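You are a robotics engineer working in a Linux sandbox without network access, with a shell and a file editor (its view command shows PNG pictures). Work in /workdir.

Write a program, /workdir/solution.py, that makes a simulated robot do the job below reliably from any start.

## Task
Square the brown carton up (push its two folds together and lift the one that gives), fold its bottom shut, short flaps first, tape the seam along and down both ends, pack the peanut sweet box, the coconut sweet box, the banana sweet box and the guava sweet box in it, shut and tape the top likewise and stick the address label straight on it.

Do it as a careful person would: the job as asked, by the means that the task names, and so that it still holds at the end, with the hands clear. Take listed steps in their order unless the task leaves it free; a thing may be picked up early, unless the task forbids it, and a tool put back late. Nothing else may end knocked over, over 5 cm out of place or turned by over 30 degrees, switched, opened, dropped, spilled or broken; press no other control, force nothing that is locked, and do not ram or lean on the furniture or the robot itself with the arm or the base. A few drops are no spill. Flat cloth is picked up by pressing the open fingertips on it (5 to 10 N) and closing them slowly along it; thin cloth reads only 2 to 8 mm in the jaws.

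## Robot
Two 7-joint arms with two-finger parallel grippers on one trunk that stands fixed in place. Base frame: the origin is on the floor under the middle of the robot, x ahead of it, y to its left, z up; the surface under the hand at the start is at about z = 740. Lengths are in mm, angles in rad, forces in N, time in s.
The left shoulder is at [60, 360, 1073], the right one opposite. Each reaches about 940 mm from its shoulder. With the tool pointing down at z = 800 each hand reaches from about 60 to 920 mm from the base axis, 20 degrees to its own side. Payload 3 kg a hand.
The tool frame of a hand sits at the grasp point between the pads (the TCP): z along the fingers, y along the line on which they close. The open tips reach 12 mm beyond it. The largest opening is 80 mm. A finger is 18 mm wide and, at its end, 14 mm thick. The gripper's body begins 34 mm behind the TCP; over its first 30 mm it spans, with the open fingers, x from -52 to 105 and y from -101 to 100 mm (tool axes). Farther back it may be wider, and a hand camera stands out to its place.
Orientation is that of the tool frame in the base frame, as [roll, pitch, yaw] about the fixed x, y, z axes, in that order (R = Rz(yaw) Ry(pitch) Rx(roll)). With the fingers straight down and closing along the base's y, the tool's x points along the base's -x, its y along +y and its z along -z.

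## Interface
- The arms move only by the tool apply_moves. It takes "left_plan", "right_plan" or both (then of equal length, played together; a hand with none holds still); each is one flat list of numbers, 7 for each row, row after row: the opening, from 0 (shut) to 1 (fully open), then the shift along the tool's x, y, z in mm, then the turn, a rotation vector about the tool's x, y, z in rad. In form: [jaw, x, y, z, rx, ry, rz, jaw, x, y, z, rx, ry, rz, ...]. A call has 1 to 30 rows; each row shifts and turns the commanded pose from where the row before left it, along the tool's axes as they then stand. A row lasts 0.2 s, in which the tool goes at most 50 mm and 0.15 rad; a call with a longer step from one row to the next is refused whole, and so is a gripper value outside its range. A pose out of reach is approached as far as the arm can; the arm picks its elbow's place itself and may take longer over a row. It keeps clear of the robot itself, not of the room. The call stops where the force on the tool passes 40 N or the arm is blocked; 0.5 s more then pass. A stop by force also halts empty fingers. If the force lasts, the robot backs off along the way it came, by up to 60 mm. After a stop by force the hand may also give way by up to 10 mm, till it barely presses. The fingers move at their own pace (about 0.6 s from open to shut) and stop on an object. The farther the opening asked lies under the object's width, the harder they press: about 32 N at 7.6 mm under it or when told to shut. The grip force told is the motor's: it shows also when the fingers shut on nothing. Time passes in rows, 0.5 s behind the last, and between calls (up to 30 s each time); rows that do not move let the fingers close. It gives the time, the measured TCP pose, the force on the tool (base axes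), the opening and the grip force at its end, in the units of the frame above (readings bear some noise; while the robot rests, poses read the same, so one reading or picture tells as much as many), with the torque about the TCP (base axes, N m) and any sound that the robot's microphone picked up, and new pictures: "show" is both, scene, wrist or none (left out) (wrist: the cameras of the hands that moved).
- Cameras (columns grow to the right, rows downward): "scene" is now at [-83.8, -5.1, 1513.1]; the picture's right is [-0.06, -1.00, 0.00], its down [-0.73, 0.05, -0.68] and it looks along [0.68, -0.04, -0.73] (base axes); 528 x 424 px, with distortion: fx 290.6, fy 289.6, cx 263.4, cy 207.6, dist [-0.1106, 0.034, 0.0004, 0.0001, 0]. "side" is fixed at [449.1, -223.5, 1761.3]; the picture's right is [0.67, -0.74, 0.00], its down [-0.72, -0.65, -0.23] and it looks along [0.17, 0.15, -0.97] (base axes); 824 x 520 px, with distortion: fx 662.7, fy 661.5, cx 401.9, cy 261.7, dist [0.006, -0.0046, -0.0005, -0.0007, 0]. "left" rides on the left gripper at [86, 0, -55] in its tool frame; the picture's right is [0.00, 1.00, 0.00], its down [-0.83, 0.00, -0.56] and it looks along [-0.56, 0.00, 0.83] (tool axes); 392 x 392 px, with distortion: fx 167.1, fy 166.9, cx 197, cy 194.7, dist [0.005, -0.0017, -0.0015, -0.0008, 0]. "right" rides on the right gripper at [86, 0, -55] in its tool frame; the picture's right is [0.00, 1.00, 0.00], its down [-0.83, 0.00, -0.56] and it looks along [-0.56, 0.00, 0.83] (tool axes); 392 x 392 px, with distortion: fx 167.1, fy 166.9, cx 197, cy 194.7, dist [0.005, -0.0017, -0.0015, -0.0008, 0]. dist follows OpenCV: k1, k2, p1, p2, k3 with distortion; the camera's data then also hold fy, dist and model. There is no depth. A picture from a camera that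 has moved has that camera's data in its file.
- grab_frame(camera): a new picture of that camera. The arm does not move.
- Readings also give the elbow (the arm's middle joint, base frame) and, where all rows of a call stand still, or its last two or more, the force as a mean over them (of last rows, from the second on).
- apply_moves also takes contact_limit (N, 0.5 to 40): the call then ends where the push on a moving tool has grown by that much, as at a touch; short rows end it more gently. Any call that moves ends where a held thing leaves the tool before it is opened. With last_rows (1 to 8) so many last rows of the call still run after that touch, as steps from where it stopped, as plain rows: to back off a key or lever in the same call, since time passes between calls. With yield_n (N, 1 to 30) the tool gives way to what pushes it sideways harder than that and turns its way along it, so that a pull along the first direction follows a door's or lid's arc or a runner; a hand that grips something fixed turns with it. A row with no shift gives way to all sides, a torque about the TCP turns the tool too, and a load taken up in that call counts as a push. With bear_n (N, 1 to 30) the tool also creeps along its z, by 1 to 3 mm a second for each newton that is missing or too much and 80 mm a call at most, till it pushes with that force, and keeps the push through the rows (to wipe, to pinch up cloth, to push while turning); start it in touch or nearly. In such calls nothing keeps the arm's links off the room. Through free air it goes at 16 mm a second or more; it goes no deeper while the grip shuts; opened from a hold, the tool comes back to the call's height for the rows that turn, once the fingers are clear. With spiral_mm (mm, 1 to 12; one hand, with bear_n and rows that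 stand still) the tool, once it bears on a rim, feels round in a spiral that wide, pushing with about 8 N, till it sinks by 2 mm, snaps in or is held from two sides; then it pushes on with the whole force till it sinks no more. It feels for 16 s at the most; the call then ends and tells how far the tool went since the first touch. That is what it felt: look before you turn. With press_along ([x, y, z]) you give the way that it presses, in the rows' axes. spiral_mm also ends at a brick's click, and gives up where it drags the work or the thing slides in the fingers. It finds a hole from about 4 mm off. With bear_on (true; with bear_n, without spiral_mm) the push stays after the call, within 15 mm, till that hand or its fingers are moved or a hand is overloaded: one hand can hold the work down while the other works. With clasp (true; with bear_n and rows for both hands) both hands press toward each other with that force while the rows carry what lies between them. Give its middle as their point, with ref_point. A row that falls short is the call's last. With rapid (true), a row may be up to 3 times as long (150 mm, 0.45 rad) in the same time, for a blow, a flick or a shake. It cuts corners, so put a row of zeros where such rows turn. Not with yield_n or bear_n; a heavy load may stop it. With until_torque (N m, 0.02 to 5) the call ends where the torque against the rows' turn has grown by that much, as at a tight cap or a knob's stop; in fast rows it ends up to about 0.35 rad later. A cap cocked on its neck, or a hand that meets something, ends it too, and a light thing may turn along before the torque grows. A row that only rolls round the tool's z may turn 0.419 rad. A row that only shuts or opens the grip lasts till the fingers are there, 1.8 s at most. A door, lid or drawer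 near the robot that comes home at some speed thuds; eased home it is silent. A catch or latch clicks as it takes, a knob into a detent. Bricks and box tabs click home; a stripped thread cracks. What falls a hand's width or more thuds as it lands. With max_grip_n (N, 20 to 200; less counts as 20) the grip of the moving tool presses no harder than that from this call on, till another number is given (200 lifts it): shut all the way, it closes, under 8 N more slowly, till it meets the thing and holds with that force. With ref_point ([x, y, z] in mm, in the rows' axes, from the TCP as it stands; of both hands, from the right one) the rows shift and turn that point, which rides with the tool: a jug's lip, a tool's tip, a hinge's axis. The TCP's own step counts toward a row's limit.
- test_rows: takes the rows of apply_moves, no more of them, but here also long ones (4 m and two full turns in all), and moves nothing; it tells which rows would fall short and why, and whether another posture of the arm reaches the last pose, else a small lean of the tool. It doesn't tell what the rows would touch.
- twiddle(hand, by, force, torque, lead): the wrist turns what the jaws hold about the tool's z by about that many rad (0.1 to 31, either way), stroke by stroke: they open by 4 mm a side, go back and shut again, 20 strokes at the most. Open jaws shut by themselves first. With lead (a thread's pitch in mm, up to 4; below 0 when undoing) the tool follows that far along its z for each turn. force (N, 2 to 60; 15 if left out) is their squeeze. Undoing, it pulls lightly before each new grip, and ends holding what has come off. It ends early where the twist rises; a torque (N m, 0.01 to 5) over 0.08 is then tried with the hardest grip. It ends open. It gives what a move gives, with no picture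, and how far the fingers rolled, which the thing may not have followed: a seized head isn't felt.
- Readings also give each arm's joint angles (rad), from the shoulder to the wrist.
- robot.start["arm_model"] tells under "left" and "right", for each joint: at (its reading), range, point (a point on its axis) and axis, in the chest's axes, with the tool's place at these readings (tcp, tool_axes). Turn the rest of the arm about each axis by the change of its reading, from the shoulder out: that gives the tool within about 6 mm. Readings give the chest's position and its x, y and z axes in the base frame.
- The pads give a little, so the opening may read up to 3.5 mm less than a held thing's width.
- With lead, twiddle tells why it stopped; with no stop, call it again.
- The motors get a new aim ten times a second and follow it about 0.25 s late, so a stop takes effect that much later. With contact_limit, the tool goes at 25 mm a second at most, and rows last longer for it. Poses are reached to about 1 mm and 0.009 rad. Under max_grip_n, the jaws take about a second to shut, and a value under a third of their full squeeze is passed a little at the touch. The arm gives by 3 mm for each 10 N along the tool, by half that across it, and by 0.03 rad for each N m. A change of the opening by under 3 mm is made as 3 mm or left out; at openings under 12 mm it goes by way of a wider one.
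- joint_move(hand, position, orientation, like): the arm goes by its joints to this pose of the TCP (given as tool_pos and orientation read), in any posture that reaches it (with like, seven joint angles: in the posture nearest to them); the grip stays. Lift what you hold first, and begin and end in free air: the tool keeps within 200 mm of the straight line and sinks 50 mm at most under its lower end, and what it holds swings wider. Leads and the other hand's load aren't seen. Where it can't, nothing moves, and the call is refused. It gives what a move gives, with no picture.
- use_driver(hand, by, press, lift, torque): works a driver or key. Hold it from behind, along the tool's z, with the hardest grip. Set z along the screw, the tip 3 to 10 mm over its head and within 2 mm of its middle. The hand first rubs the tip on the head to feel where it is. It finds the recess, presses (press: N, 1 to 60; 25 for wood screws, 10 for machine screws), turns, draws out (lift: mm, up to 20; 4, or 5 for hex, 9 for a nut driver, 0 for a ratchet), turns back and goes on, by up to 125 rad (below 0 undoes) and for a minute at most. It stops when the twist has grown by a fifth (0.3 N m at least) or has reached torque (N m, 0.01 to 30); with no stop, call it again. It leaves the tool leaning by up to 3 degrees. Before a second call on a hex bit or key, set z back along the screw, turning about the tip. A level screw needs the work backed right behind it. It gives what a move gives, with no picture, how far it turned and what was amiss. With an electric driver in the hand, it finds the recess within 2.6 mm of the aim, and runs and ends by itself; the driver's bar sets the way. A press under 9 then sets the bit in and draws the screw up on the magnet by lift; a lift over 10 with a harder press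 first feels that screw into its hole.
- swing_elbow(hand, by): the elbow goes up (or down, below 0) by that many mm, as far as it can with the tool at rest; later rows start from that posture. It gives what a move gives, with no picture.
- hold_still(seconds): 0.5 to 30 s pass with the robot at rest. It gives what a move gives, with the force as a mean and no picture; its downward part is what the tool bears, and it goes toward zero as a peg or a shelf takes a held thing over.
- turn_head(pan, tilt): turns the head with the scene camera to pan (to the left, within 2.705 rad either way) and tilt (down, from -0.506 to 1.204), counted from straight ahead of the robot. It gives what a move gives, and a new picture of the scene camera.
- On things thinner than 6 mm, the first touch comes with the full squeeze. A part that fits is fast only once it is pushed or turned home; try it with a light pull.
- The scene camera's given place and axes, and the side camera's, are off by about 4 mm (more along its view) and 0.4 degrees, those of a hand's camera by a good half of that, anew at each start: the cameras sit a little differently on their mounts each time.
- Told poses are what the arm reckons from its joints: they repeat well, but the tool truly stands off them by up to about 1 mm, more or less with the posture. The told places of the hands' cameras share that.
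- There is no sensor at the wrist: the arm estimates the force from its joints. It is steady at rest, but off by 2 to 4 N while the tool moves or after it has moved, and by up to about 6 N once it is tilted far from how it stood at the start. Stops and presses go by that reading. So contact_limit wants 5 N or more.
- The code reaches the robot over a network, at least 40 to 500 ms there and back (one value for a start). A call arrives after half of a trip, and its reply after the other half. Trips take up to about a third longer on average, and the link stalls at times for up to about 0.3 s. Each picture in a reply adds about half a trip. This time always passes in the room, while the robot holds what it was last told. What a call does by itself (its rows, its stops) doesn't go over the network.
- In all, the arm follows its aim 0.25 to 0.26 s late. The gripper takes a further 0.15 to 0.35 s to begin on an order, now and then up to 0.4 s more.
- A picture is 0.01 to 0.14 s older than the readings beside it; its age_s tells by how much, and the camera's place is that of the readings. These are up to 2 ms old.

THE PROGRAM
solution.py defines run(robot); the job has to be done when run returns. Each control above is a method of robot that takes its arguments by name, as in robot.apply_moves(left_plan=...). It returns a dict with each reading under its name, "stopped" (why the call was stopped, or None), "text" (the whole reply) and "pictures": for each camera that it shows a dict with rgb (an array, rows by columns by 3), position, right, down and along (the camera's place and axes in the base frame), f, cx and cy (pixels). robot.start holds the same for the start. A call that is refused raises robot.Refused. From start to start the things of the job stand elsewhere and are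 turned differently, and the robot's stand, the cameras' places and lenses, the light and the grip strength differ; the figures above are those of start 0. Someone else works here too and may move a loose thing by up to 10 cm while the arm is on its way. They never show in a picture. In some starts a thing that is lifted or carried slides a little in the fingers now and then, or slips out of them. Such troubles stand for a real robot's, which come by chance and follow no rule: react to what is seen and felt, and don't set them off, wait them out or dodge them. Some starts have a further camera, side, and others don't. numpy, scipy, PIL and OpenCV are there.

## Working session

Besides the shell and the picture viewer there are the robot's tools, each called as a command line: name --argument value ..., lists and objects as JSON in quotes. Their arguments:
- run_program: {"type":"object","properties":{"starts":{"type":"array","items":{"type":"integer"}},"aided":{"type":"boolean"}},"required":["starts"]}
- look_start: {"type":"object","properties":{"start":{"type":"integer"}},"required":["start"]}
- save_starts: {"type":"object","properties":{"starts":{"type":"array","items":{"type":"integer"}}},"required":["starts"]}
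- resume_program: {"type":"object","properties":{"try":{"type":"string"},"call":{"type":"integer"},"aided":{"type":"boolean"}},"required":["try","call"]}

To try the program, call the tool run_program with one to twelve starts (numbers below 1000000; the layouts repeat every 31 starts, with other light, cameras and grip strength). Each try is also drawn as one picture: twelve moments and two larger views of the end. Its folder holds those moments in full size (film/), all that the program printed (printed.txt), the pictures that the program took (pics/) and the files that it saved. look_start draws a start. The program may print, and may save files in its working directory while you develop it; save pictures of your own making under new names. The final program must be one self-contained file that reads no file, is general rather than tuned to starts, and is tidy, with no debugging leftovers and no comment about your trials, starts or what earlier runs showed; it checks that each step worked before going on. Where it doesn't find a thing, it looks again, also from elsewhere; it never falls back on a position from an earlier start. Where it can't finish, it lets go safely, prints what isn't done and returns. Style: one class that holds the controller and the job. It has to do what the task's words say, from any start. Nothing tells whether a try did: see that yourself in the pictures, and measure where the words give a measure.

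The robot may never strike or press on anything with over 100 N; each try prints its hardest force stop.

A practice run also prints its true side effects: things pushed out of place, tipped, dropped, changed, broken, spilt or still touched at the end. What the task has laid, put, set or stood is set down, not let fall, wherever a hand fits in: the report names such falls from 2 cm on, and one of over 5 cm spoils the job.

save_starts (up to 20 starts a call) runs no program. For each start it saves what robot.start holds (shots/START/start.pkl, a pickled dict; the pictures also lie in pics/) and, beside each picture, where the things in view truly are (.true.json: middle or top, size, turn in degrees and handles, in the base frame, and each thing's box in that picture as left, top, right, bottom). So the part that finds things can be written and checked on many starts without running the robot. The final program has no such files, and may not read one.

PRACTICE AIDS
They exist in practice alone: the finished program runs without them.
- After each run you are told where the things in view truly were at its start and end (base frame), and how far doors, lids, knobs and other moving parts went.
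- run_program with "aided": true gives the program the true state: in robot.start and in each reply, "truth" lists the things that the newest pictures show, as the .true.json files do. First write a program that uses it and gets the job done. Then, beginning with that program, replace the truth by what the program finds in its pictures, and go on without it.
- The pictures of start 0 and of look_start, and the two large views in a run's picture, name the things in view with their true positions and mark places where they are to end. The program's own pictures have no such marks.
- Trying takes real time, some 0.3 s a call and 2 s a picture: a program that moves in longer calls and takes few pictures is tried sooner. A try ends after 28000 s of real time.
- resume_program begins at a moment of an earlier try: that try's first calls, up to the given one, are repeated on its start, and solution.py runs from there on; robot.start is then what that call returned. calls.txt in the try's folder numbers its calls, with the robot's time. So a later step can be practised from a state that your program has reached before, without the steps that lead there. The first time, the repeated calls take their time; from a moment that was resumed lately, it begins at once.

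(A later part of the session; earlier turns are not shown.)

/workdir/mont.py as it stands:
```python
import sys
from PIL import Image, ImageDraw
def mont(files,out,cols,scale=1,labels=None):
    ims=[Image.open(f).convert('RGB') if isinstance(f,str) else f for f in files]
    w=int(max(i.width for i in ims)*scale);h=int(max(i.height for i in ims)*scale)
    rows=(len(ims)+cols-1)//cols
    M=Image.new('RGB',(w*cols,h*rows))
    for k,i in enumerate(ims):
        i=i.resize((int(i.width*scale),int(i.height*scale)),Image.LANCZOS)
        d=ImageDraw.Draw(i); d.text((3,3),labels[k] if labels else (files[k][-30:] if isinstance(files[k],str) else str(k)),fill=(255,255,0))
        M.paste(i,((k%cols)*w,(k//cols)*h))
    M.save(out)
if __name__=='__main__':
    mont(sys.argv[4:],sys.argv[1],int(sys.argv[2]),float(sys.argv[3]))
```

View /workdir/v/a.png

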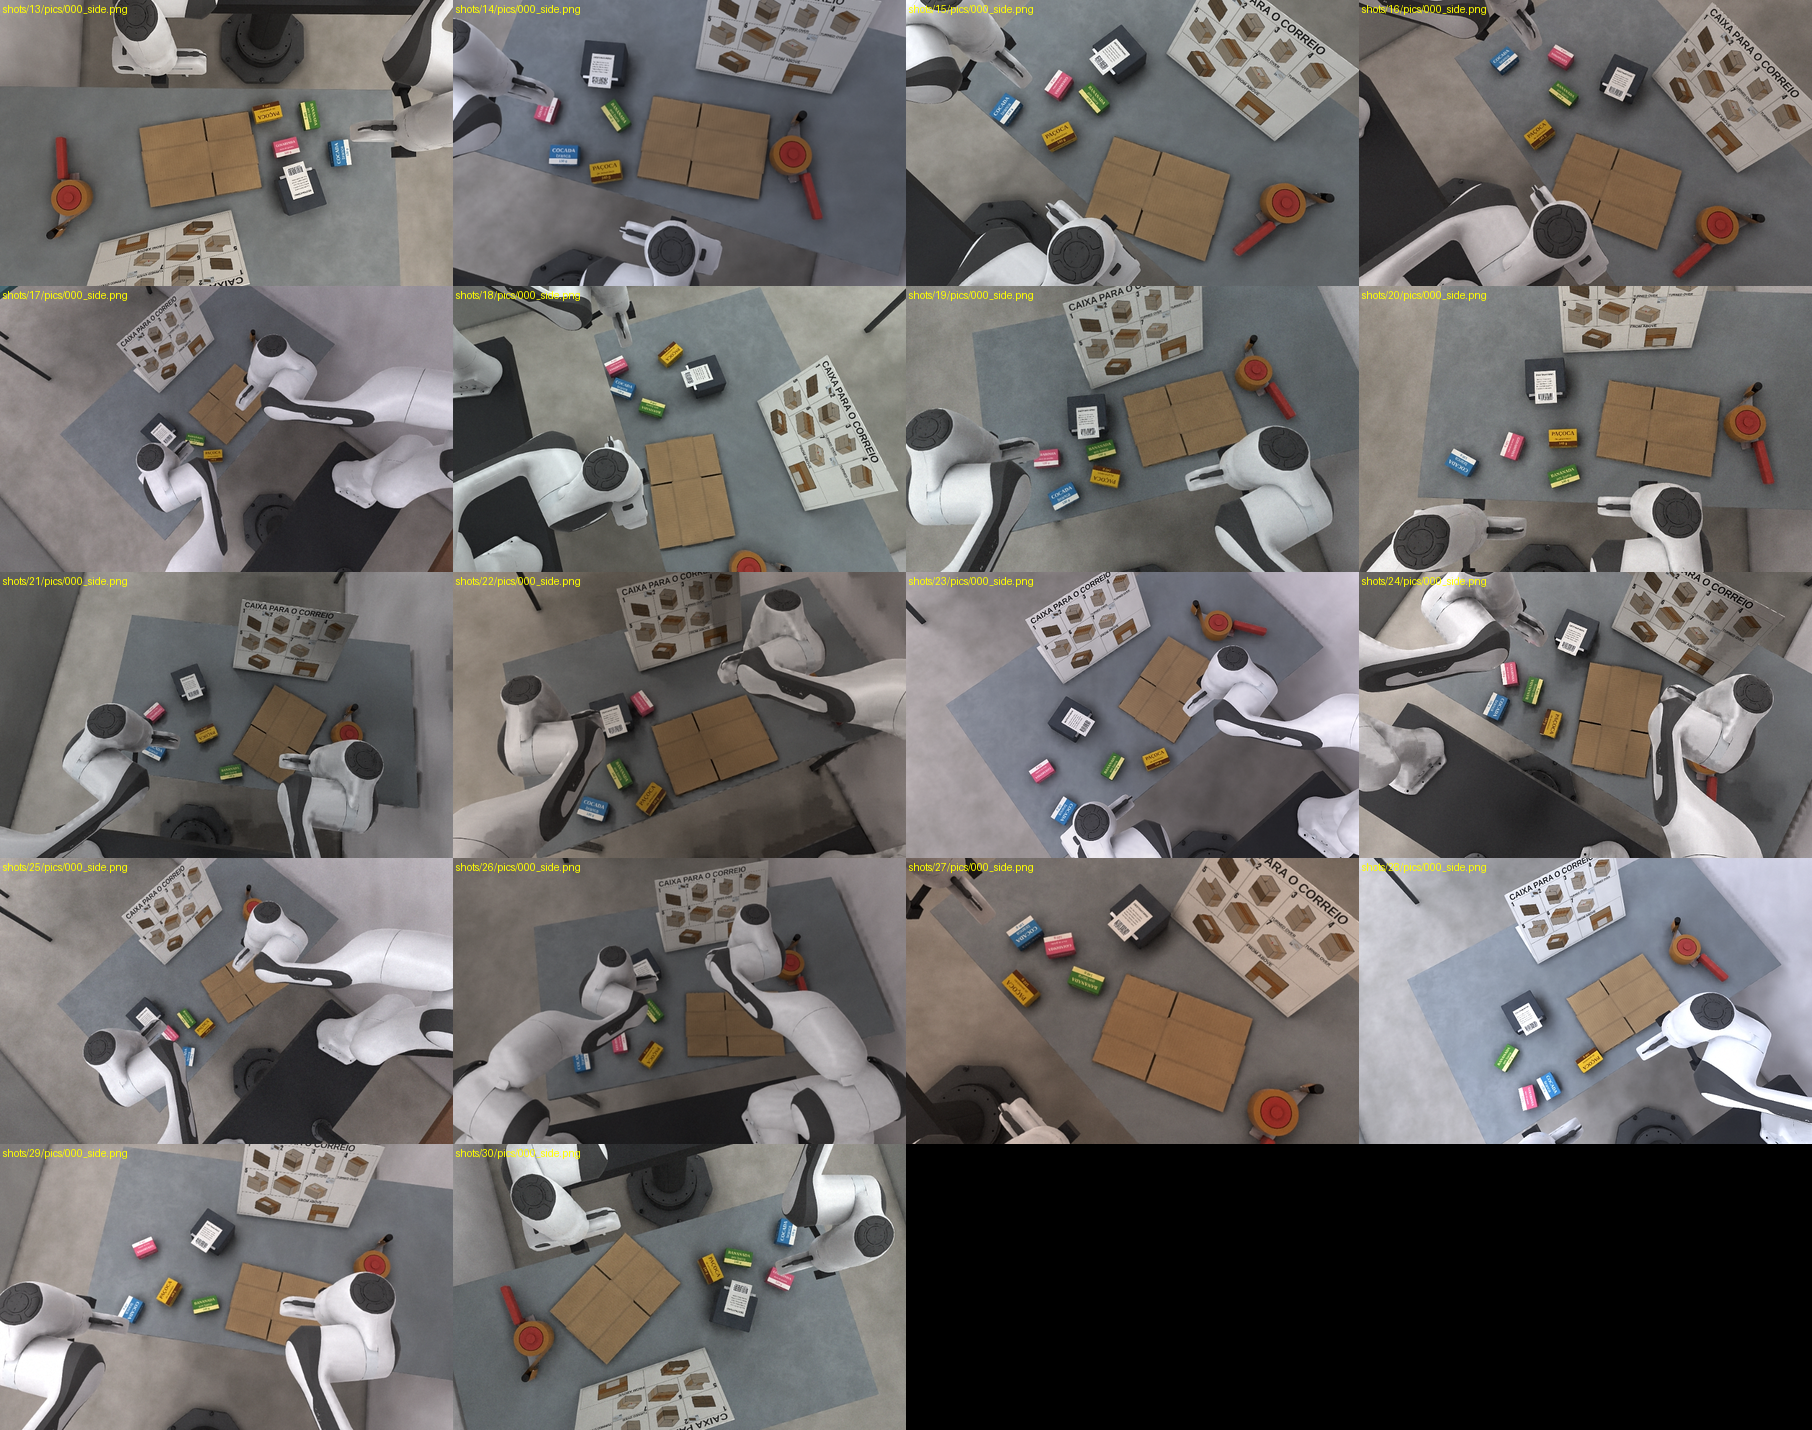

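View /workdir/v/b.png

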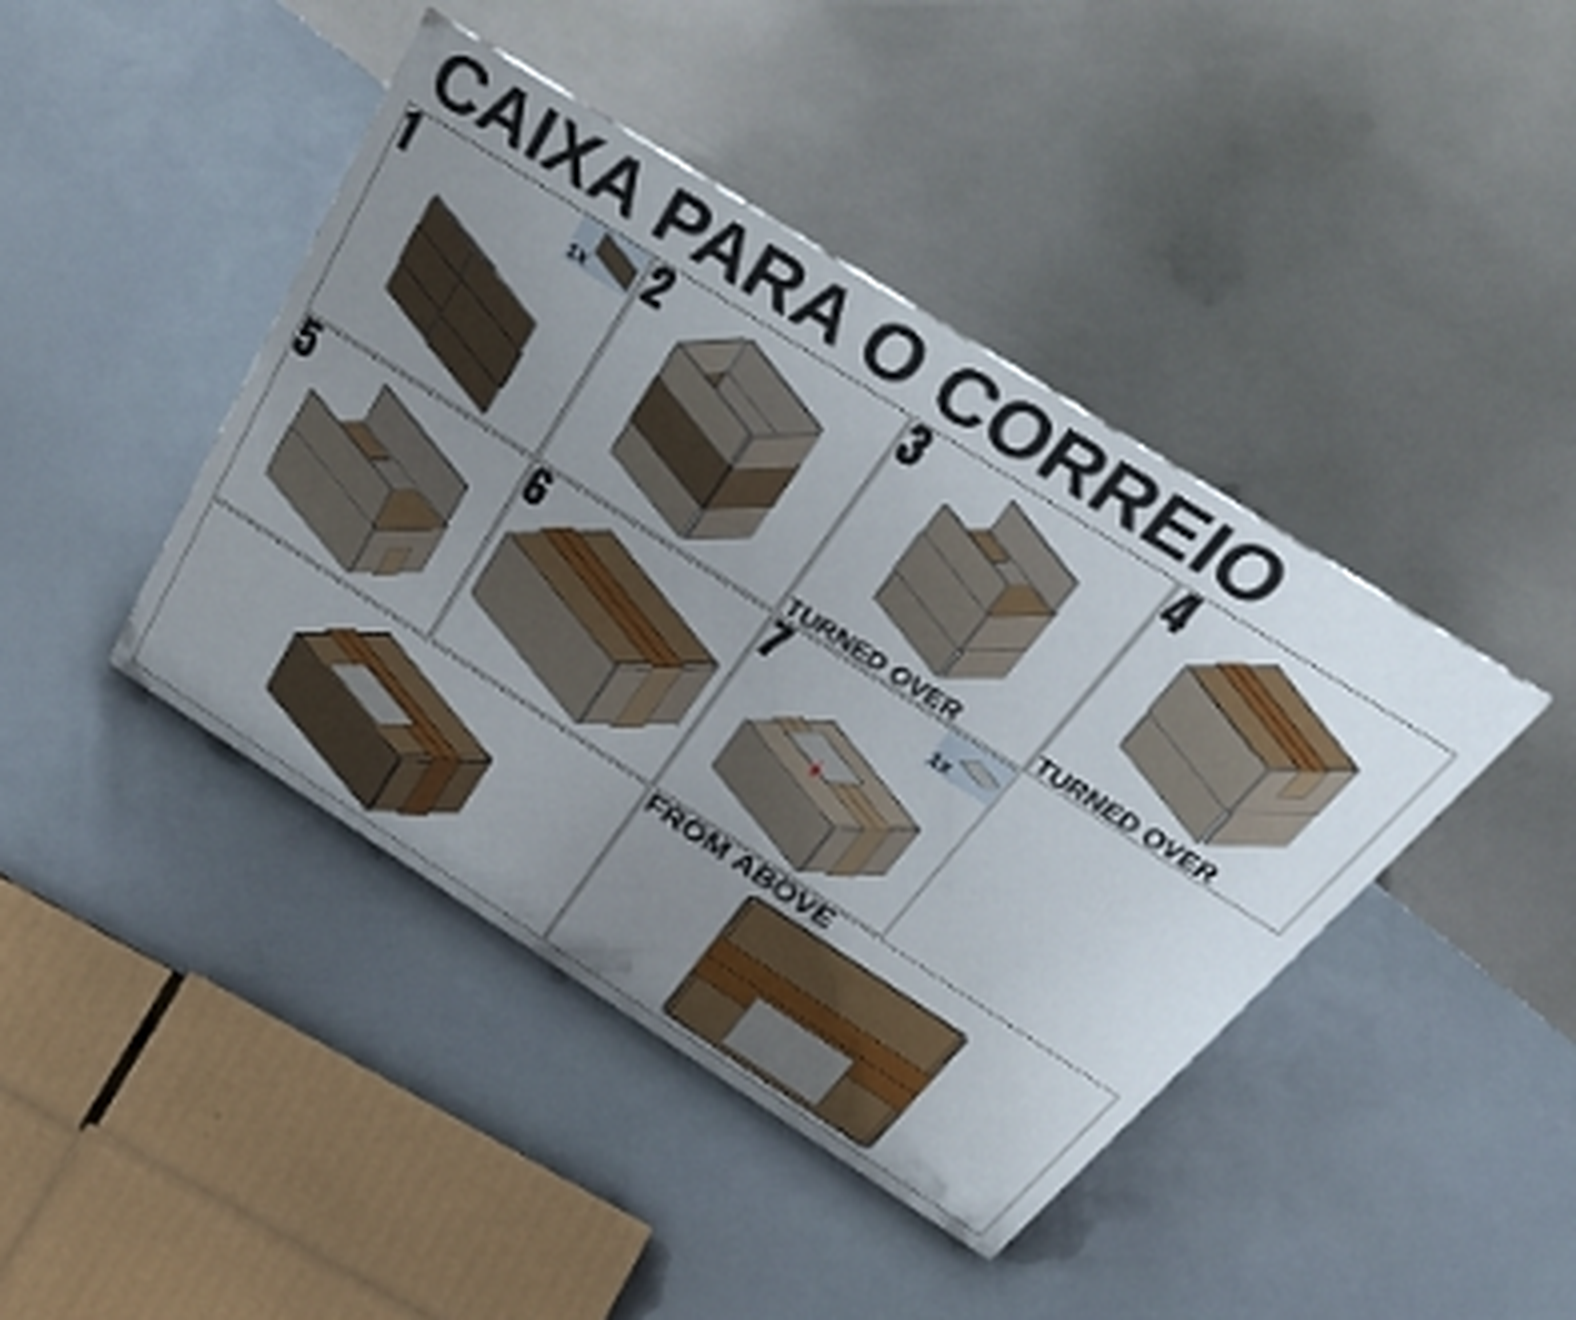

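```bash
cd /workdir; mkdir -p exp
cat > lib.py <<'E'
import numpy as np, cv2, pickle, sys, os
from scipy.spatial.transform import Rotation as Rot

def V(*a): return np.array(a, float)
def unit(v): v=np.asarray(v,float); return v/np.linalg.norm(v)
def Rv(v): return Rot.from_rotvec(v).as_matrix()
def Rz(a): return Rv([0,0,a])
def pose(p,R):
    T=np.eye(4); T[:3,:3]=R; T[:3,3]=p; return T
def aim(z,x):
    z=unit(z); x=np.asarray(x,float); x=unit(x-z*(x@z)); return np.c_[x,np.cross(z,x),z]
DOWN=aim([0,0,-1],[-1,0,0])
D=np.radians
H=('left','right')

class Base:
    def __init__(s,robot):
        s.r=robot; s.last=robot.start; s.cmd={}; s.jaw={}; s.truth={}; s.n=0
        s.take(robot.start)
        for h in H:
            s.cmd[h]=s.meas(h); s.jaw[h]=1.0 if s.last[h+'_finger_gap']>78 else (0.0 if s.last[h+'_grip_force']>3 else s.last[h+'_finger_gap']/80)
    def take(s,o):
        s.last={**s.last,**o}
        t=o.get('truth')
        if t:
            for k in (t['things'] if isinstance(t,dict) else t): s.truth[k['name']]=k
        return o
    def meas(s,h): return pose(s.last[h+'_tool_pos'],Rot.from_euler('xyz',s.last[h+'_orientation']).as_matrix())
    def F(s,h): return np.array(s.last[h+'_contact_force'])
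    def rows(s,h,way,step,turn):
        pass
    def go(s,left=None,right=None,step=45,turn=0.14,show=None,quiet=False,**kw):
        """way = list of T | (T,jaw) ; both lists same length"""
        ways={h:w for h,w in (('left',left),('right',right)) if w is not None}
        for h in ways:
            if not isinstance(ways[h],list): ways[h]=[ways[h]]
        n=max(len(w) for w in ways.values())
        cur={h:s.cmd[h] for h in ways}; jaw=dict(s.jaw); seq={h:[] for h in ways}
        for i in range(n):
            tg={}
            for h,w in ways.items():
                e=w[min(i,len(w)-1)]
                if isinstance(e,tuple): e,jaw[h]=e
                tg[h]=cur[h] if e is None else e
            m=1
            for h in ways:
                m=max(m,np.linalg.norm(tg[h][:3,3]-cur[h][:3,3])/step,Rot.from_matrix(cur[h][:3,:3].T@tg[h][:3,:3]).magnitude()/turn)
            m=int(np.ceil(m-1e-6))
            for h in ways:
                rv=Rot.from_matrix(cur[h][:3,:3].T@tg[h][:3,:3]).as_rotvec()
                for k in range(1,m+1):
                    seq[h].append((pose(cur[h][:3,3]+(tg[h][:3,3]-cur[h][:3,3])*k/m,cur[h][:3,:3]@Rv(rv*k/m)),jaw[h]))
                cur[h]=tg[h]
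        N=len(next(iter(seq.values())))
        for a in range(0,N,30):
            plans={}
            for h in ways:
                flat=[];c=s.cmd[h]
                for T,j in seq[h][a:a+30]:
                    d=np.linalg.inv(c)@T
                    flat+=[float(j),*map(float,d[:3,3]),*map(float,Rot.from_matrix(d[:3,:3]).as_rotvec())]; c=T
                plans[h+'_plan']=flat; s.cmd[h]=c; s.jaw[h]=j
            if show and a+30>=N: plans['show']=show
            o=s.take(s.r.apply_moves(**plans,**kw)); s.n+=1
            if o['stopped']:
                print('   STOPPED',o['stopped'])
                for h in ways: s.cmd[h]=s.meas(h)
                break
        if not quiet: s.tell(ways)
        return o
    def tell(s,hs=H,tag=''):
        for h in hs:
            m=s.meas(h); e=m[:3,3]-s.cmd[h][:3,3]
            print(f"  {tag}#{s.n} t={s.last['t']:.0f} {h[0]} p={np.round(m[:3,3],1)} err={np.round(e,1)} rot={np.degrees(Rot.from_matrix(m[:3,:3].T@s.cmd[h][:3,:3]).magnitude()):.1f} F={s.F(h)} gap={s.last[h+'_finger_gap']} g={s.last[h+'_grip_force']} q={np.round(s.last[h+'_joint angles'],2)}")
    def grab(s,cam):
        o=s.take(s.r.grab_frame(camera=cam)); s.n+=1; return o['pictures'][cam]
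    def grip(s,**j):
        n=j.pop('n',4); kw={k:j.pop(k) for k in list(j) if k not in H}
        return s.go(**{h:[(None,v)]*n for h,v in j.items()},**kw)
    def lookpose(s,target,along,dist,up):
        """tool pose whose camera looks along `along` at target from dist; up = rough tool x direction"""
        C=aim(along,up)
        ct=aim([-0.563,0,0.826],[1,0,0])
        R=C@ct.T
        return pose(np.asarray(target,float)-unit(along)*dist-R@V(86,0,-55),R)
    def carton(s,tag=''):
        for n,t in s.truth.items():
            if n.startswith('brown carton'):
                print('   ',tag,n[13:],{k:v for k,v in t.items() if k in('centre','top','yaw','tilt','now','pivot','axis')})
np.set_printoptions(suppress=True,precision=3,linewidth=200)
E
cat > mk.sh <<'E'
#!/bin/bash
cat lib.py "$@" > solution.py; python3 -m py_compile solution.py
E
chmod +x mk.sh
cat > exp/e1.py <<'E'

def run(robot):
    s=Base(robot)
    print(os.getcwd(), os.listdir('.'), type(robot.start['truth']))
    g=V(714,-566,769); head=V(840,-548,769)
    up=lambda h:pose(s.cmd[h][:3,3]*V(1,1,0)+V(0,0,1050),s.cmd[h][:3,:3])
    o=s.go(right=s.lookpose(g,[0,0,-1],230,[-1,0,0]),left=s.lookpose([813,110,815],[0,0,-1],170,[-1,0,0]),show='wrist')
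    print(o['text']); print(o.keys()); print(o['truth'])
    s.go(right=s.lookpose(head-V(20,0,0),[0,0,-1],140,[-1,0,0]),left=s.lookpose([790,110,800],[1,0,-0.5],170,[-1,0,1]),show='wrist')
    s.go(right=s.lookpose(head-V(20,0,0),[0.5,0.6,-1],180,[-1,-1,0]),left=s.lookpose([790,110,800],[0.2,-1,-0.6],190,[0,1,1]),show='wrist')
    s.go(right=s.lookpose(head-V(20,0,0),[0.2,1,-.7],180,[0,-1,1]),show='wrist')
    s.go(right=s.lookpose(head-V(20,0,0),[0,0,-1],220,[-1,0,0]))
    s.go(right=s.lookpose(head-V(20,0,0),[0.2,-1,-.7],180,[0,1,1]),show='wrist')
    s.grab('side'); s.grab('scene')
E
./mk.sh exp/e1.py
```

```text
(no output)
```

run_program --starts '[2]' --aided true

```text
start 2: the program ran to its end; ended at 19 s after 8 calls; force stops 2, the hardest at 168 N; side effects: none; picture: runs/003_start2/film.png
truly, at the start (base frame, mm): brown carton middle [669.0, -178.0, 742.0], turned -99.0 degrees; peanut sweet box middle [563.0, 56.0, 759.0], turned -23.0 degrees; brown carton inside top [625.0, -171.0, 818.0], turned -99.0 degrees; coconut sweet box middle [578.0, 203.0, 757.0], turned 140.0 degrees; banana sweet box middle [695.0, 19.0, 755.0], turned -178.0 degrees; guava sweet box middle [686.0, 258.0, 758.0], turned -164.0 degrees; address label middle [813.0, 110.0, 815.0], turned -90.0 degrees; brown carton back wall middle [645.0, -326.0, 751.0], turned to 178.0 degrees (shut 90.0, open 0.0); brown carton back bottom flap middle [557.0, -312.0, 751.0], turned to 0.0 degrees (shut 90.0, open 0.0); brown carton front bottom flap middle [581.0, -164.0, 742.0], turned to 0.0 degrees (shut 90.0, open 0.0); brown carton back top flap middle [732.0, -340.0, 751.0], turned to 0.0 degrees (shut 90.0, open 0.0); brown carton left wall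 middle [673.0, -148.0, 748.0], turned to 2.0 degrees (shut 90.0, open 0.0); brown carton left bottom flap middle [590.0, -135.0, 748.0], turned to 0.0 degrees (shut 90.0, open 0.0); brown carton front top flap middle [756.0, -192.0, 742.0], turned to 0.0 degrees (shut 90.0, open 0.0); brown carton left top flap middle [757.0, -162.0, 748.0], turned to 0.0 degrees (shut 90.0, open 0.0); red tape gun middle [714.0, -566.0, 769.0], turned 10.0 degrees
truly, at the end (base frame, mm): peanut sweet box middle [563.0, 56.0, 759.0], turned -23.0 degrees; brown carton inside top [625.0, -171.0, 818.0], turned -99.0 degrees; coconut sweet box middle [574.0, 256.0, 757.0], turned 124.0 degrees; banana sweet box middle [695.0, 19.0, 755.0], turned -178.0 degrees; guava sweet box middle [686.0, 258.0, 758.0], turned -164.0 degrees; address label middle [813.0, 110.0, 815.0], turned -90.0 degrees; red tape gun middle [714.0, -566.0, 769.0], turned 10.0 degrees; brown carton right wall middle [640.0, -356.0, 744.0], turned to 2.0 degrees (shut 90.0, open 0.0); brown carton right top flap middle [724.0, -369.0, 744.0], turned to -0.0 degrees (shut 90.0, open 0.0); brown carton back wall middle [645.0, -326.0, 751.0], turned to 178.0 degrees (shut 90.0, open 0.0); brown carton back top flap middle [732.0, -340.0, 751.0], turned to 0.0 degrees (shut 90.0, open 0.0); brown carton back bottom flap middle [557.0, -312.0, 751.0], turned to 0.0 degrees (shut 90.0, open 0.0); label feeder middle [846.0, 110.0, 777.0], turned -90.0 degrees; brown carton front top flap middle [756.0, -192.0, 742.0], turned to 0.0 degrees (shut 90.0, open 0.0); brown carton front bottom flap middle [581.0, -164.0, 742.0], turned to 0.0 degrees (shut 90.0, open 0.0); brown carton left wall middle [673.0, -148.0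, 748.0], turned to 2.0 degrees (shut 90.0, open 0.0)
truly, parts that move: brown carton back wall turns from 90 (shut) to 0 (open) degrees: 178 at the start, 178 to 178 on the way, 178 at the end; brown carton back bottom flap turns from 90 (shut) to 0 (open) degrees: 0 at the start, 0 to 0 on the way, 0 at the end; brown carton front bottom flap turns from 90 (shut) to 0 (open) degrees: 0 at the start, 0 to 0 on the way, 0 at the end; brown carton back top flap turns from 90 (shut) to 0 (open) degrees: 0 at the start, 0 to 0 on the way, 0 at the end; brown carton left wall turns from 90 (shut) to 0 (open) degrees: 2 at the start, 2 to 2 on the way, 2 at the end; brown carton left bottom flap turns from 90 (shut) to 0 (open) degrees: 0 at the start, 0 to 0 on the way, 0 at the end; brown carton front top flap turns from 90 (shut) to 0 (open) degrees: 0 at the start, 0 to 0 on the way, 0 at the end; brown carton left top flap turns from 90 (shut) to 0 (open) degrees: 0 at the start, 0 to 0 on the way, 0 at the end
: 178.0, 'shut_open': [90.0, 0.0]}, {'name': 'brown carton back bottom flap', 'centre': [557.0, -312.0, 751.0], 'handles': [[522.0, -341.0, 751.0]], 'moves': 'turns', 'axis': [-0.16, -0.99, 0.0], 'pivot': [595.0, -318.0, 751.0], 'now': 0.0, 'shut_open': [90.0, 0.0]}, {'name': 'brown carton front top flap', 'centre': [756.0, -192.0, 742.0], 'handles': [[786.0, -197.0, 742.0]], 'moves': 'turns', 'axis': [-0.16, -0.99, 0.0], 'pivot': [719.0, -186.0, 742.0], 'now': 0.0, 'shut_open': [90.0, 0.0]}, {'name': 'brown carton left top flap', 'centre': [757.0, -162.0, 748.0], 'handles': [[787.0, -167.0, 748.0]], 'moves': 'turns', 'axis': [0.16, 0.99, -0.03], 'pivot': [720.0, -156.0, 748.0], 'now': 0.0, 'shut_open': [90.0, 0.0]}, {'name': 'brown carton left wall', 'centre':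 [673.0, -148.0, 748.0], 'moves': 'turns', 'axis': [-0.99, 0.16, 0.0], 'pivot': [661.0, -222.0, 749.0], 'now': 2.0, 'shut_open': [90.0, 0.0]}, {'name': 'brown carton front bottom flap', 'centre': [581.0, -164.0, 742.0], 'handles': [[557.0, -125.0, 742.0]], 'moves': 'turns', 'axis': [0.16, 0.99, 0.0], 'pivot': [619.0, -170.0, 742.0], 'now': 0.0, 'shut_open': [90.0, 0.0]}]
  #2 t=8 l p=[668.4 160.4 877. ] err=[-35.6  50.4  78.8] rot=56.4 F=[1.3 0.3 1.5] gap=79.9 g=0.1 q=[ 0.94  0.85 -0.34  1.82 -1.5   1.42  0.11]
  #2 t=8 r p=[ 779.8 -444.9  895.4] err=[-80.3 103.1  80.3] rot=12.9 F=[-0.2 -1.7  1.3] gap=79.9 g=0.0 q=[-0.09  1.26 -0.04  0.44 -0.    1.81 -0.11]
   STOPPED stopped in row 6 (left hand): the force on the tool passed its limit at 58 N (the readings are from after the stop); the commanded pose is now the measured one
  #3 t=10 l p=[655.4 206.3 866.3] err=[0. 0. 0.] rot=0.0 F=[2.9 0.2 1.5] gap=79.9 g=0.1 q=[ 1.04  0.81 -0.52  2.18 -2.14  1.37  0.74]
  #3 t=10 r p=[ 748.5 -455.8  914.1] err=[0. 0. 0.] rot=0.0 F=[ 0.3 -0.5  0.7] gap=79.9 g=0.2 q=[-0.15  0.65  0.02  1.53 -0.04  1.02 -0.52]
  #4 t=12 r p=[ 755.4 -496.6  883.5] err=[-24.  134.4  92.5] rot=131.5 F=[ 0.3 -0.9 -0.5] gap=79.9 g=0.0 q=[-0.29  1.29  0.07  0.45  0.2   1.87 -0.1 ]
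  #5 t=17 r p=[ 633.7 -484.2  839.3] err=[-226.4   63.8  -55.8] rot=109.2 F=[-3.4 -1.7  0.8] gap=79.9 g=0.0 q=[-0.91  0.55  0.68  2.3  -2.85  0.75  1.04]
   STOPPED stopped in row 4 (right hand): the force on the tool passed its limit at 168 N (the readings are from after the stop); the commanded pose is now the measured one
  #6 t=18 r p=[ 642.7 -487.3  824.9] err=[0. 0. 0.] rot=0.0 F=[-3.4 -1.2  0.6] gap=79.9 g=0.1 q=[-0.66  0.59  0.48  2.33 -2.86  1.1   0.98]
```

```bash
cd /workdir; ls -R runs/003_start2 | head -50; head -c 1800 runs/003_start2/printed.txt; cat runs/003_start2/calls.txt; python3 mont.py v/a.png 3 1.5 $(ls runs/003_start2/pics/00[1-6]*_{left,right}.png | head -6)
```

```text
runs/003_start2:
calls.txt
film
film.png
pics
printed.txt
solution.py

runs/003_start2/film:
00_0s.png
01_0s.png
02_8s.png
03_8s.png
04_8s.png
05_17s.png
06_17s.png
07_19s.png
08_19s.png
09_19s.png
10_19s.png
11_19s.png

runs/003_start2/pics:
000_left.json
000_left.png
000_right.json
000_right.png
000_scene.json
000_scene.png
000_side.json
000_side.png
001_left.json
001_left.png
001_right.json
001_right.png
002_left.json
002_left.png
002_right.json
002_right.png
004_left.json
004_left.png
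004_right.json
004_right.png
005_right.json
005_right.png
008_right.json
008_right.png
009_side.json
009_side.png
010_scene.json
/workdir/runs/003_start2 ['.link', 'solution.py', 'printed.txt', 'pics'] <class 'list'>
  #1 t=3 l p=[754.3 160.7 964.6] err=[-98.8  50.7  73.5] rot=13.7 F=[-0.8  0.9  0.2] gap=79.9 g=0.1 q=[ 0.22  1.16  0.11  0.46 -0.    1.87  0.28]
  #1 t=3 r p=[ 699.9 -456.4  936.9] err=[-54.2 109.6  31.8] rot=12.7 F=[-0.6  0.3 -0.2] gap=79.9 g=0.1 q=[-0.09  0.68 -0.05  1.38 -0.02  1.46 -0.13]
t: 2.7
left_tool_pos: [754.3, 160.7, 964.6]
left_orientation: [3.141, -0.36, 3.14]
left_contact_force: [-0.8, 0.9, 0.2]
left_wrist_torque: [-0.23, 0.19, 0.03]
left_finger_gap: 79.9
left_grip_force: 0.1
left_joint angles: [0.222, 1.161, 0.11, 0.459, -0.003, 1.871, 0.281]
left_elbow: [373.0, 280.0, 1124.0]
left hand out of reach, approached as far as the arm can: row 5 (row 5: the arm is stretched; short by 7.0 mm and 0.017 rad)
right_tool_pos: [699.9, -456.4, 936.9]
right_orientation: [-3.136, -0.377, 3.14]
right_contact_force: [-0.6, 0.3, -0.2]
right_wrist_torque: [0.0, -0.2, 0.1]
right_finger_gap: 79.9
right_grip_force: 0.1
right_joint angles: [-0.093, 0.679, -0.054, 1.379, -0.021, 1.459, -0.134]
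right_elbow: [321.0, -389.1, 1267.0]
left joints allow a turn about the tool's z of: [4.014, -1.745]
right joints allow a turn about the tool's z of: [2.443, -3.84]
chest position: [-0.2, 0.2, 1073.1]
chest axes: [[1.0, 0.0, 0.0], [0.0, 1.0, 0.0], [0.0, 0.0, 1.0]]
head pan, tilt: [0.012, 0.787]
dict_keys(['stopped', 'text', 't', 'left_tool_pos', 'left_orientation', 'left_contact_force', 'left_wrist_torque', 'left_finger_gap', 'left_grip_force', 'left_joint angles', 'left_elbow', 'left hand out of reach, approached as far as the arm can', 'right_tool_pos', 'right_orientation', 'right_contact_force', 'right_wrist_torque', 'right_finger_gap', 'right_grip_force', 'right_joint angles', 'right_elbow', "left1 2.7 s apply_moves
2 7.5 s apply_moves
3 9.8 s apply_moves
4 12.1 s apply_moves
5 17.1 s apply_moves
6 18.5 s apply_moves
7 18.8 s grab_frame
8 19.1 s grab_frame
```

View /workdir/v/a.png

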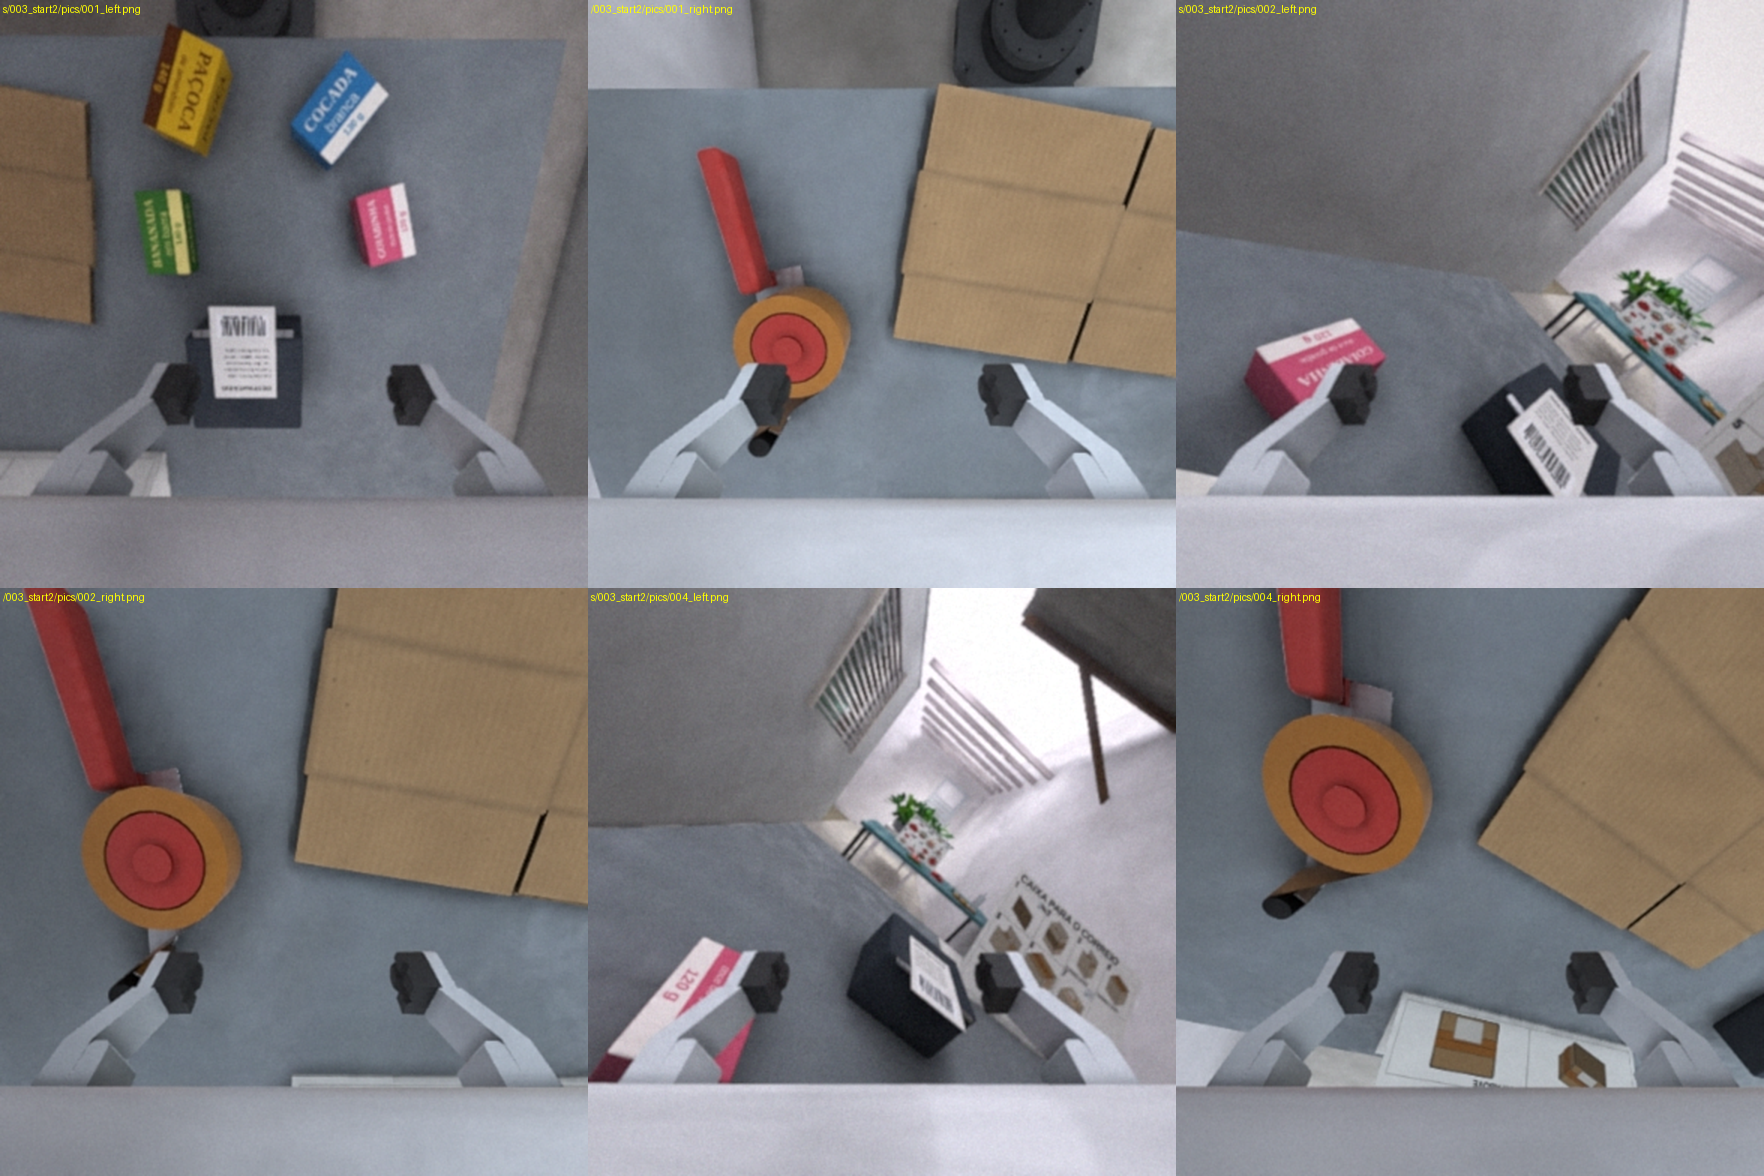

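```bash
cd /workdir; cat >> lib.py <<'E'

class Arm:
    def __init__(s,m,o):
        s.q0=np.array(m['at']); s.lo,s.hi=np.array(m['range']).T
        C=np.array(o['chest axes']).T; c=np.array(o['chest position'])
        s.P=np.array(m['point'])@C.T+c; s.A=np.array([unit(a) for a in m['axis']])@C.T
        U,_,W=np.linalg.svd(C@np.array(m['tool_axes']).T)
        s.T=pose(C@m['tcp']+c,U@W)
        s.K=[np.array([[0,-a[2],a[1]],[a[2],0,-a[0]],[-a[1],a[0],0]]) for a in s.A]; s.K2=[k@k for k in s.K]
    def fk(s,q):
        R=np.eye(3);t=np.zeros(3);P=np.zeros((7,3));A=np.zeros((7,3))
        for i in range(7):
            P[i]=R@s.P[i]+t;A[i]=R@s.A[i];d=q[i]-s.q0[i]
            R=R@(np.eye(3)+np.sin(d)*s.K[i]+(1-np.cos(d))*s.K2[i]); t=P[i]-R@s.P[i]
        return pose(t,R)@s.T,P,A
    def ik(s,T,q,it=40):
        q=np.array(q,float); mid=(s.lo+s.hi)/2; half=(s.hi-s.lo)/2
        for k in range(it):
            F,P,A=s.fk(q)
            e=np.r_[(T[:3,3]-F[:3,3])/300,cv2.Rodrigues(T[:3,:3]@F[:3,:3].T)[0].ravel()]
            n=np.linalg.norm(e)
            if n<5e-4 and k>1: break
            J=np.r_[np.cross(A,F[:3,3]-P).T/300,A.T]
            Ji=J.T@np.linalg.inv(J@J.T+1e-3*np.eye(6))
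            u=(q-mid)/half; g=-0.1*u**9
            q=np.clip(q+Ji@(e*min(1,0.3/max(n,1e-9)))+(np.eye(7)-Ji@J)@g*(k<8),s.lo+.02,s.hi-.02)
        return q,n
    def follow(s,Ts,q):
        worst=0;qs=[]
        for T in Ts:
            q,n=s.ik(T,q); worst=max(worst,n); qs.append(q)
        return np.array(qs),worst
def lerp(A,B,u):
    return pose(A[:3,3]+(B[:3,3]-A[:3,3])*u,A[:3,:3]@Rv(u*Rot.from_matrix(A[:3,:3].T@B[:3,:3]).as_rotvec()))
def dense(Ts,step=40,turn=.15):
    out=[]
    for A,B in zip(Ts,Ts[1:]):
        m=int(np.ceil(max(1,np.linalg.norm(B[:3,3]-A[:3,3])/step,Rot.from_matrix(A[:3,:3].T@B[:3,:3]).magnitude()/turn)))
        out+=[lerp(A,B,k/m) for k in range(1,m+1)]
    return out
def shift(T,*d): T=T.copy(); T[:3,3]+=np.asarray(d[0] if len(d)==1 else d,float); return T
def about(T,p,rv):
    R=Rv(rv); return pose(p+R@(T[:3,3]-p),R@T[:3,:3])
def camR(c): return np.array([c['right'],c['down'],c['along']],float)
def proj(c,P):
    P=np.asarray(P,float); X=(P-c['position'])@camR(c).T; z=np.maximum(X[...,2],1e-3); x=X[...,0]/z;y=X[...,1]/z
    k1,k2,p1,p2,k3=c['dist']; r=np.minimum(x*x+y*y,4); g=1+k1*r+k2*r*r+k3*r**3
    return np.stack([c['f']*(x*g+2*p1*x*y+p2*(r+2*x*x))+c['cx'],c['fy']*(y*g+p1*(r+2*y*y)+2*p2*x*y)+c['cy']],-1)
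def ray(c,uv):
    K=np.array([[c['f'],0,c['cx']],[0,c['fy'],c['cy']],[0,0,1.]])
    uv=np.asarray(uv,float); n=cv2.undistortPoints(uv.reshape(-1,1,2),K,np.array(c['dist'],float))[:,0]
    return (np.c_[n,np.ones(len(n))]@camR(c)).reshape(uv.shape[:-1]+(3,))
def onz(c,uv,z):
    d=ray(c,uv); return c['position']+d*((z-c['position'][2])/d[...,2])[...,None]
def ortho(c,o,ex,ey,n,m,res=1.):
    u,v=np.meshgrid((np.arange(n)-n/2)*res,(np.arange(m)-m/2)*res)
    p=proj(c,np.asarray(o,float)+u[...,None]*np.asarray(ex,float)+v[...,None]*np.asarray(ey,float)).astype(np.float32)
    return cv2.remap(c['rgb'],p[...,0],p[...,1],cv2.INTER_CUBIC)
def loadpic(f):
    import json
    c=json.load(open(f[:-4]+'.json')); c['rgb']=cv2.imread(f)[...,::-1].copy(); c['position']=np.array(c['position']); return c
def tdir(yaw,pitch,roll=0):
    """tool pointing down, pitched by `pitch` deg toward heading `yaw` deg; camera behind/below; then rolled about tool z"""
    return Rz(D(yaw))@Rv([0,-D(pitch),0])@DOWN@Rz(D(roll))
E
python3 - <<'E'
import re
s=open('/workdir/lib.py').read()
s=s.replace("""        s.take(robot.start)
""","""        s.take(robot.start)
        s.arm={h:Arm(robot.start['arm_model'][h],robot.start) for h in H}
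""")
s=s.replace("""        N=len(next(iter(seq.values())))
""","""        N=len(next(iter(seq.values())))
        for h in ways:
            qs,w=s.arm[h].follow([T for T,_ in seq[h]],s.last[h+'_joint angles'])
            if w>0.01:
                print('   UNREACHABLE',h,round(w,3),qs[-1]); raise SystemExit
""")
s=s.replace("""            if o['stopped']:
""","""            for k in o:
                if 'reach' in k or 'sound' in k or 'heard' in k: print('   NOTE',k,o[k])
            if o['stopped']:
""")
open('/workdir/lib.py','w').write(s)
E
python3 - <<'E'
from lib import *
from PIL import Image, ImageDraw
ims=[]
for f,z in(('002_right',798),('004_right',798),('001_right',798),('005_right',798)):
    c=loadpic(f'runs/003_start2/pics/{f}.png')
    a=D(10);ex=V(np.cos(a),np.sin(a),0);ey=V(np.sin(a),-np.cos(a),0)
    im=Image.fromarray(ortho(c,[714,-566,z],ex,ey,720,360,.5));d=ImageDraw.Draw(im)
    for u in range(-150,151,50): d.line([(360+2*u,0),(360+2*u,360)],fill=(255,255,0))
    for u in range(-50,51,50): d.line([(0,180+2*u),(720,180+2*u)],fill=(255,255,0))
    ims.append(im); print(c['position'])
from mont import mont
mont(ims,'v/a.png',2)
E
```

```text
[ 720.2 -444.1  977.8]
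[ 673.6 -488.5  973.8]
[ 640.7 -455.7 1019.5]
[ 697.3 -509.8  965.6]
```

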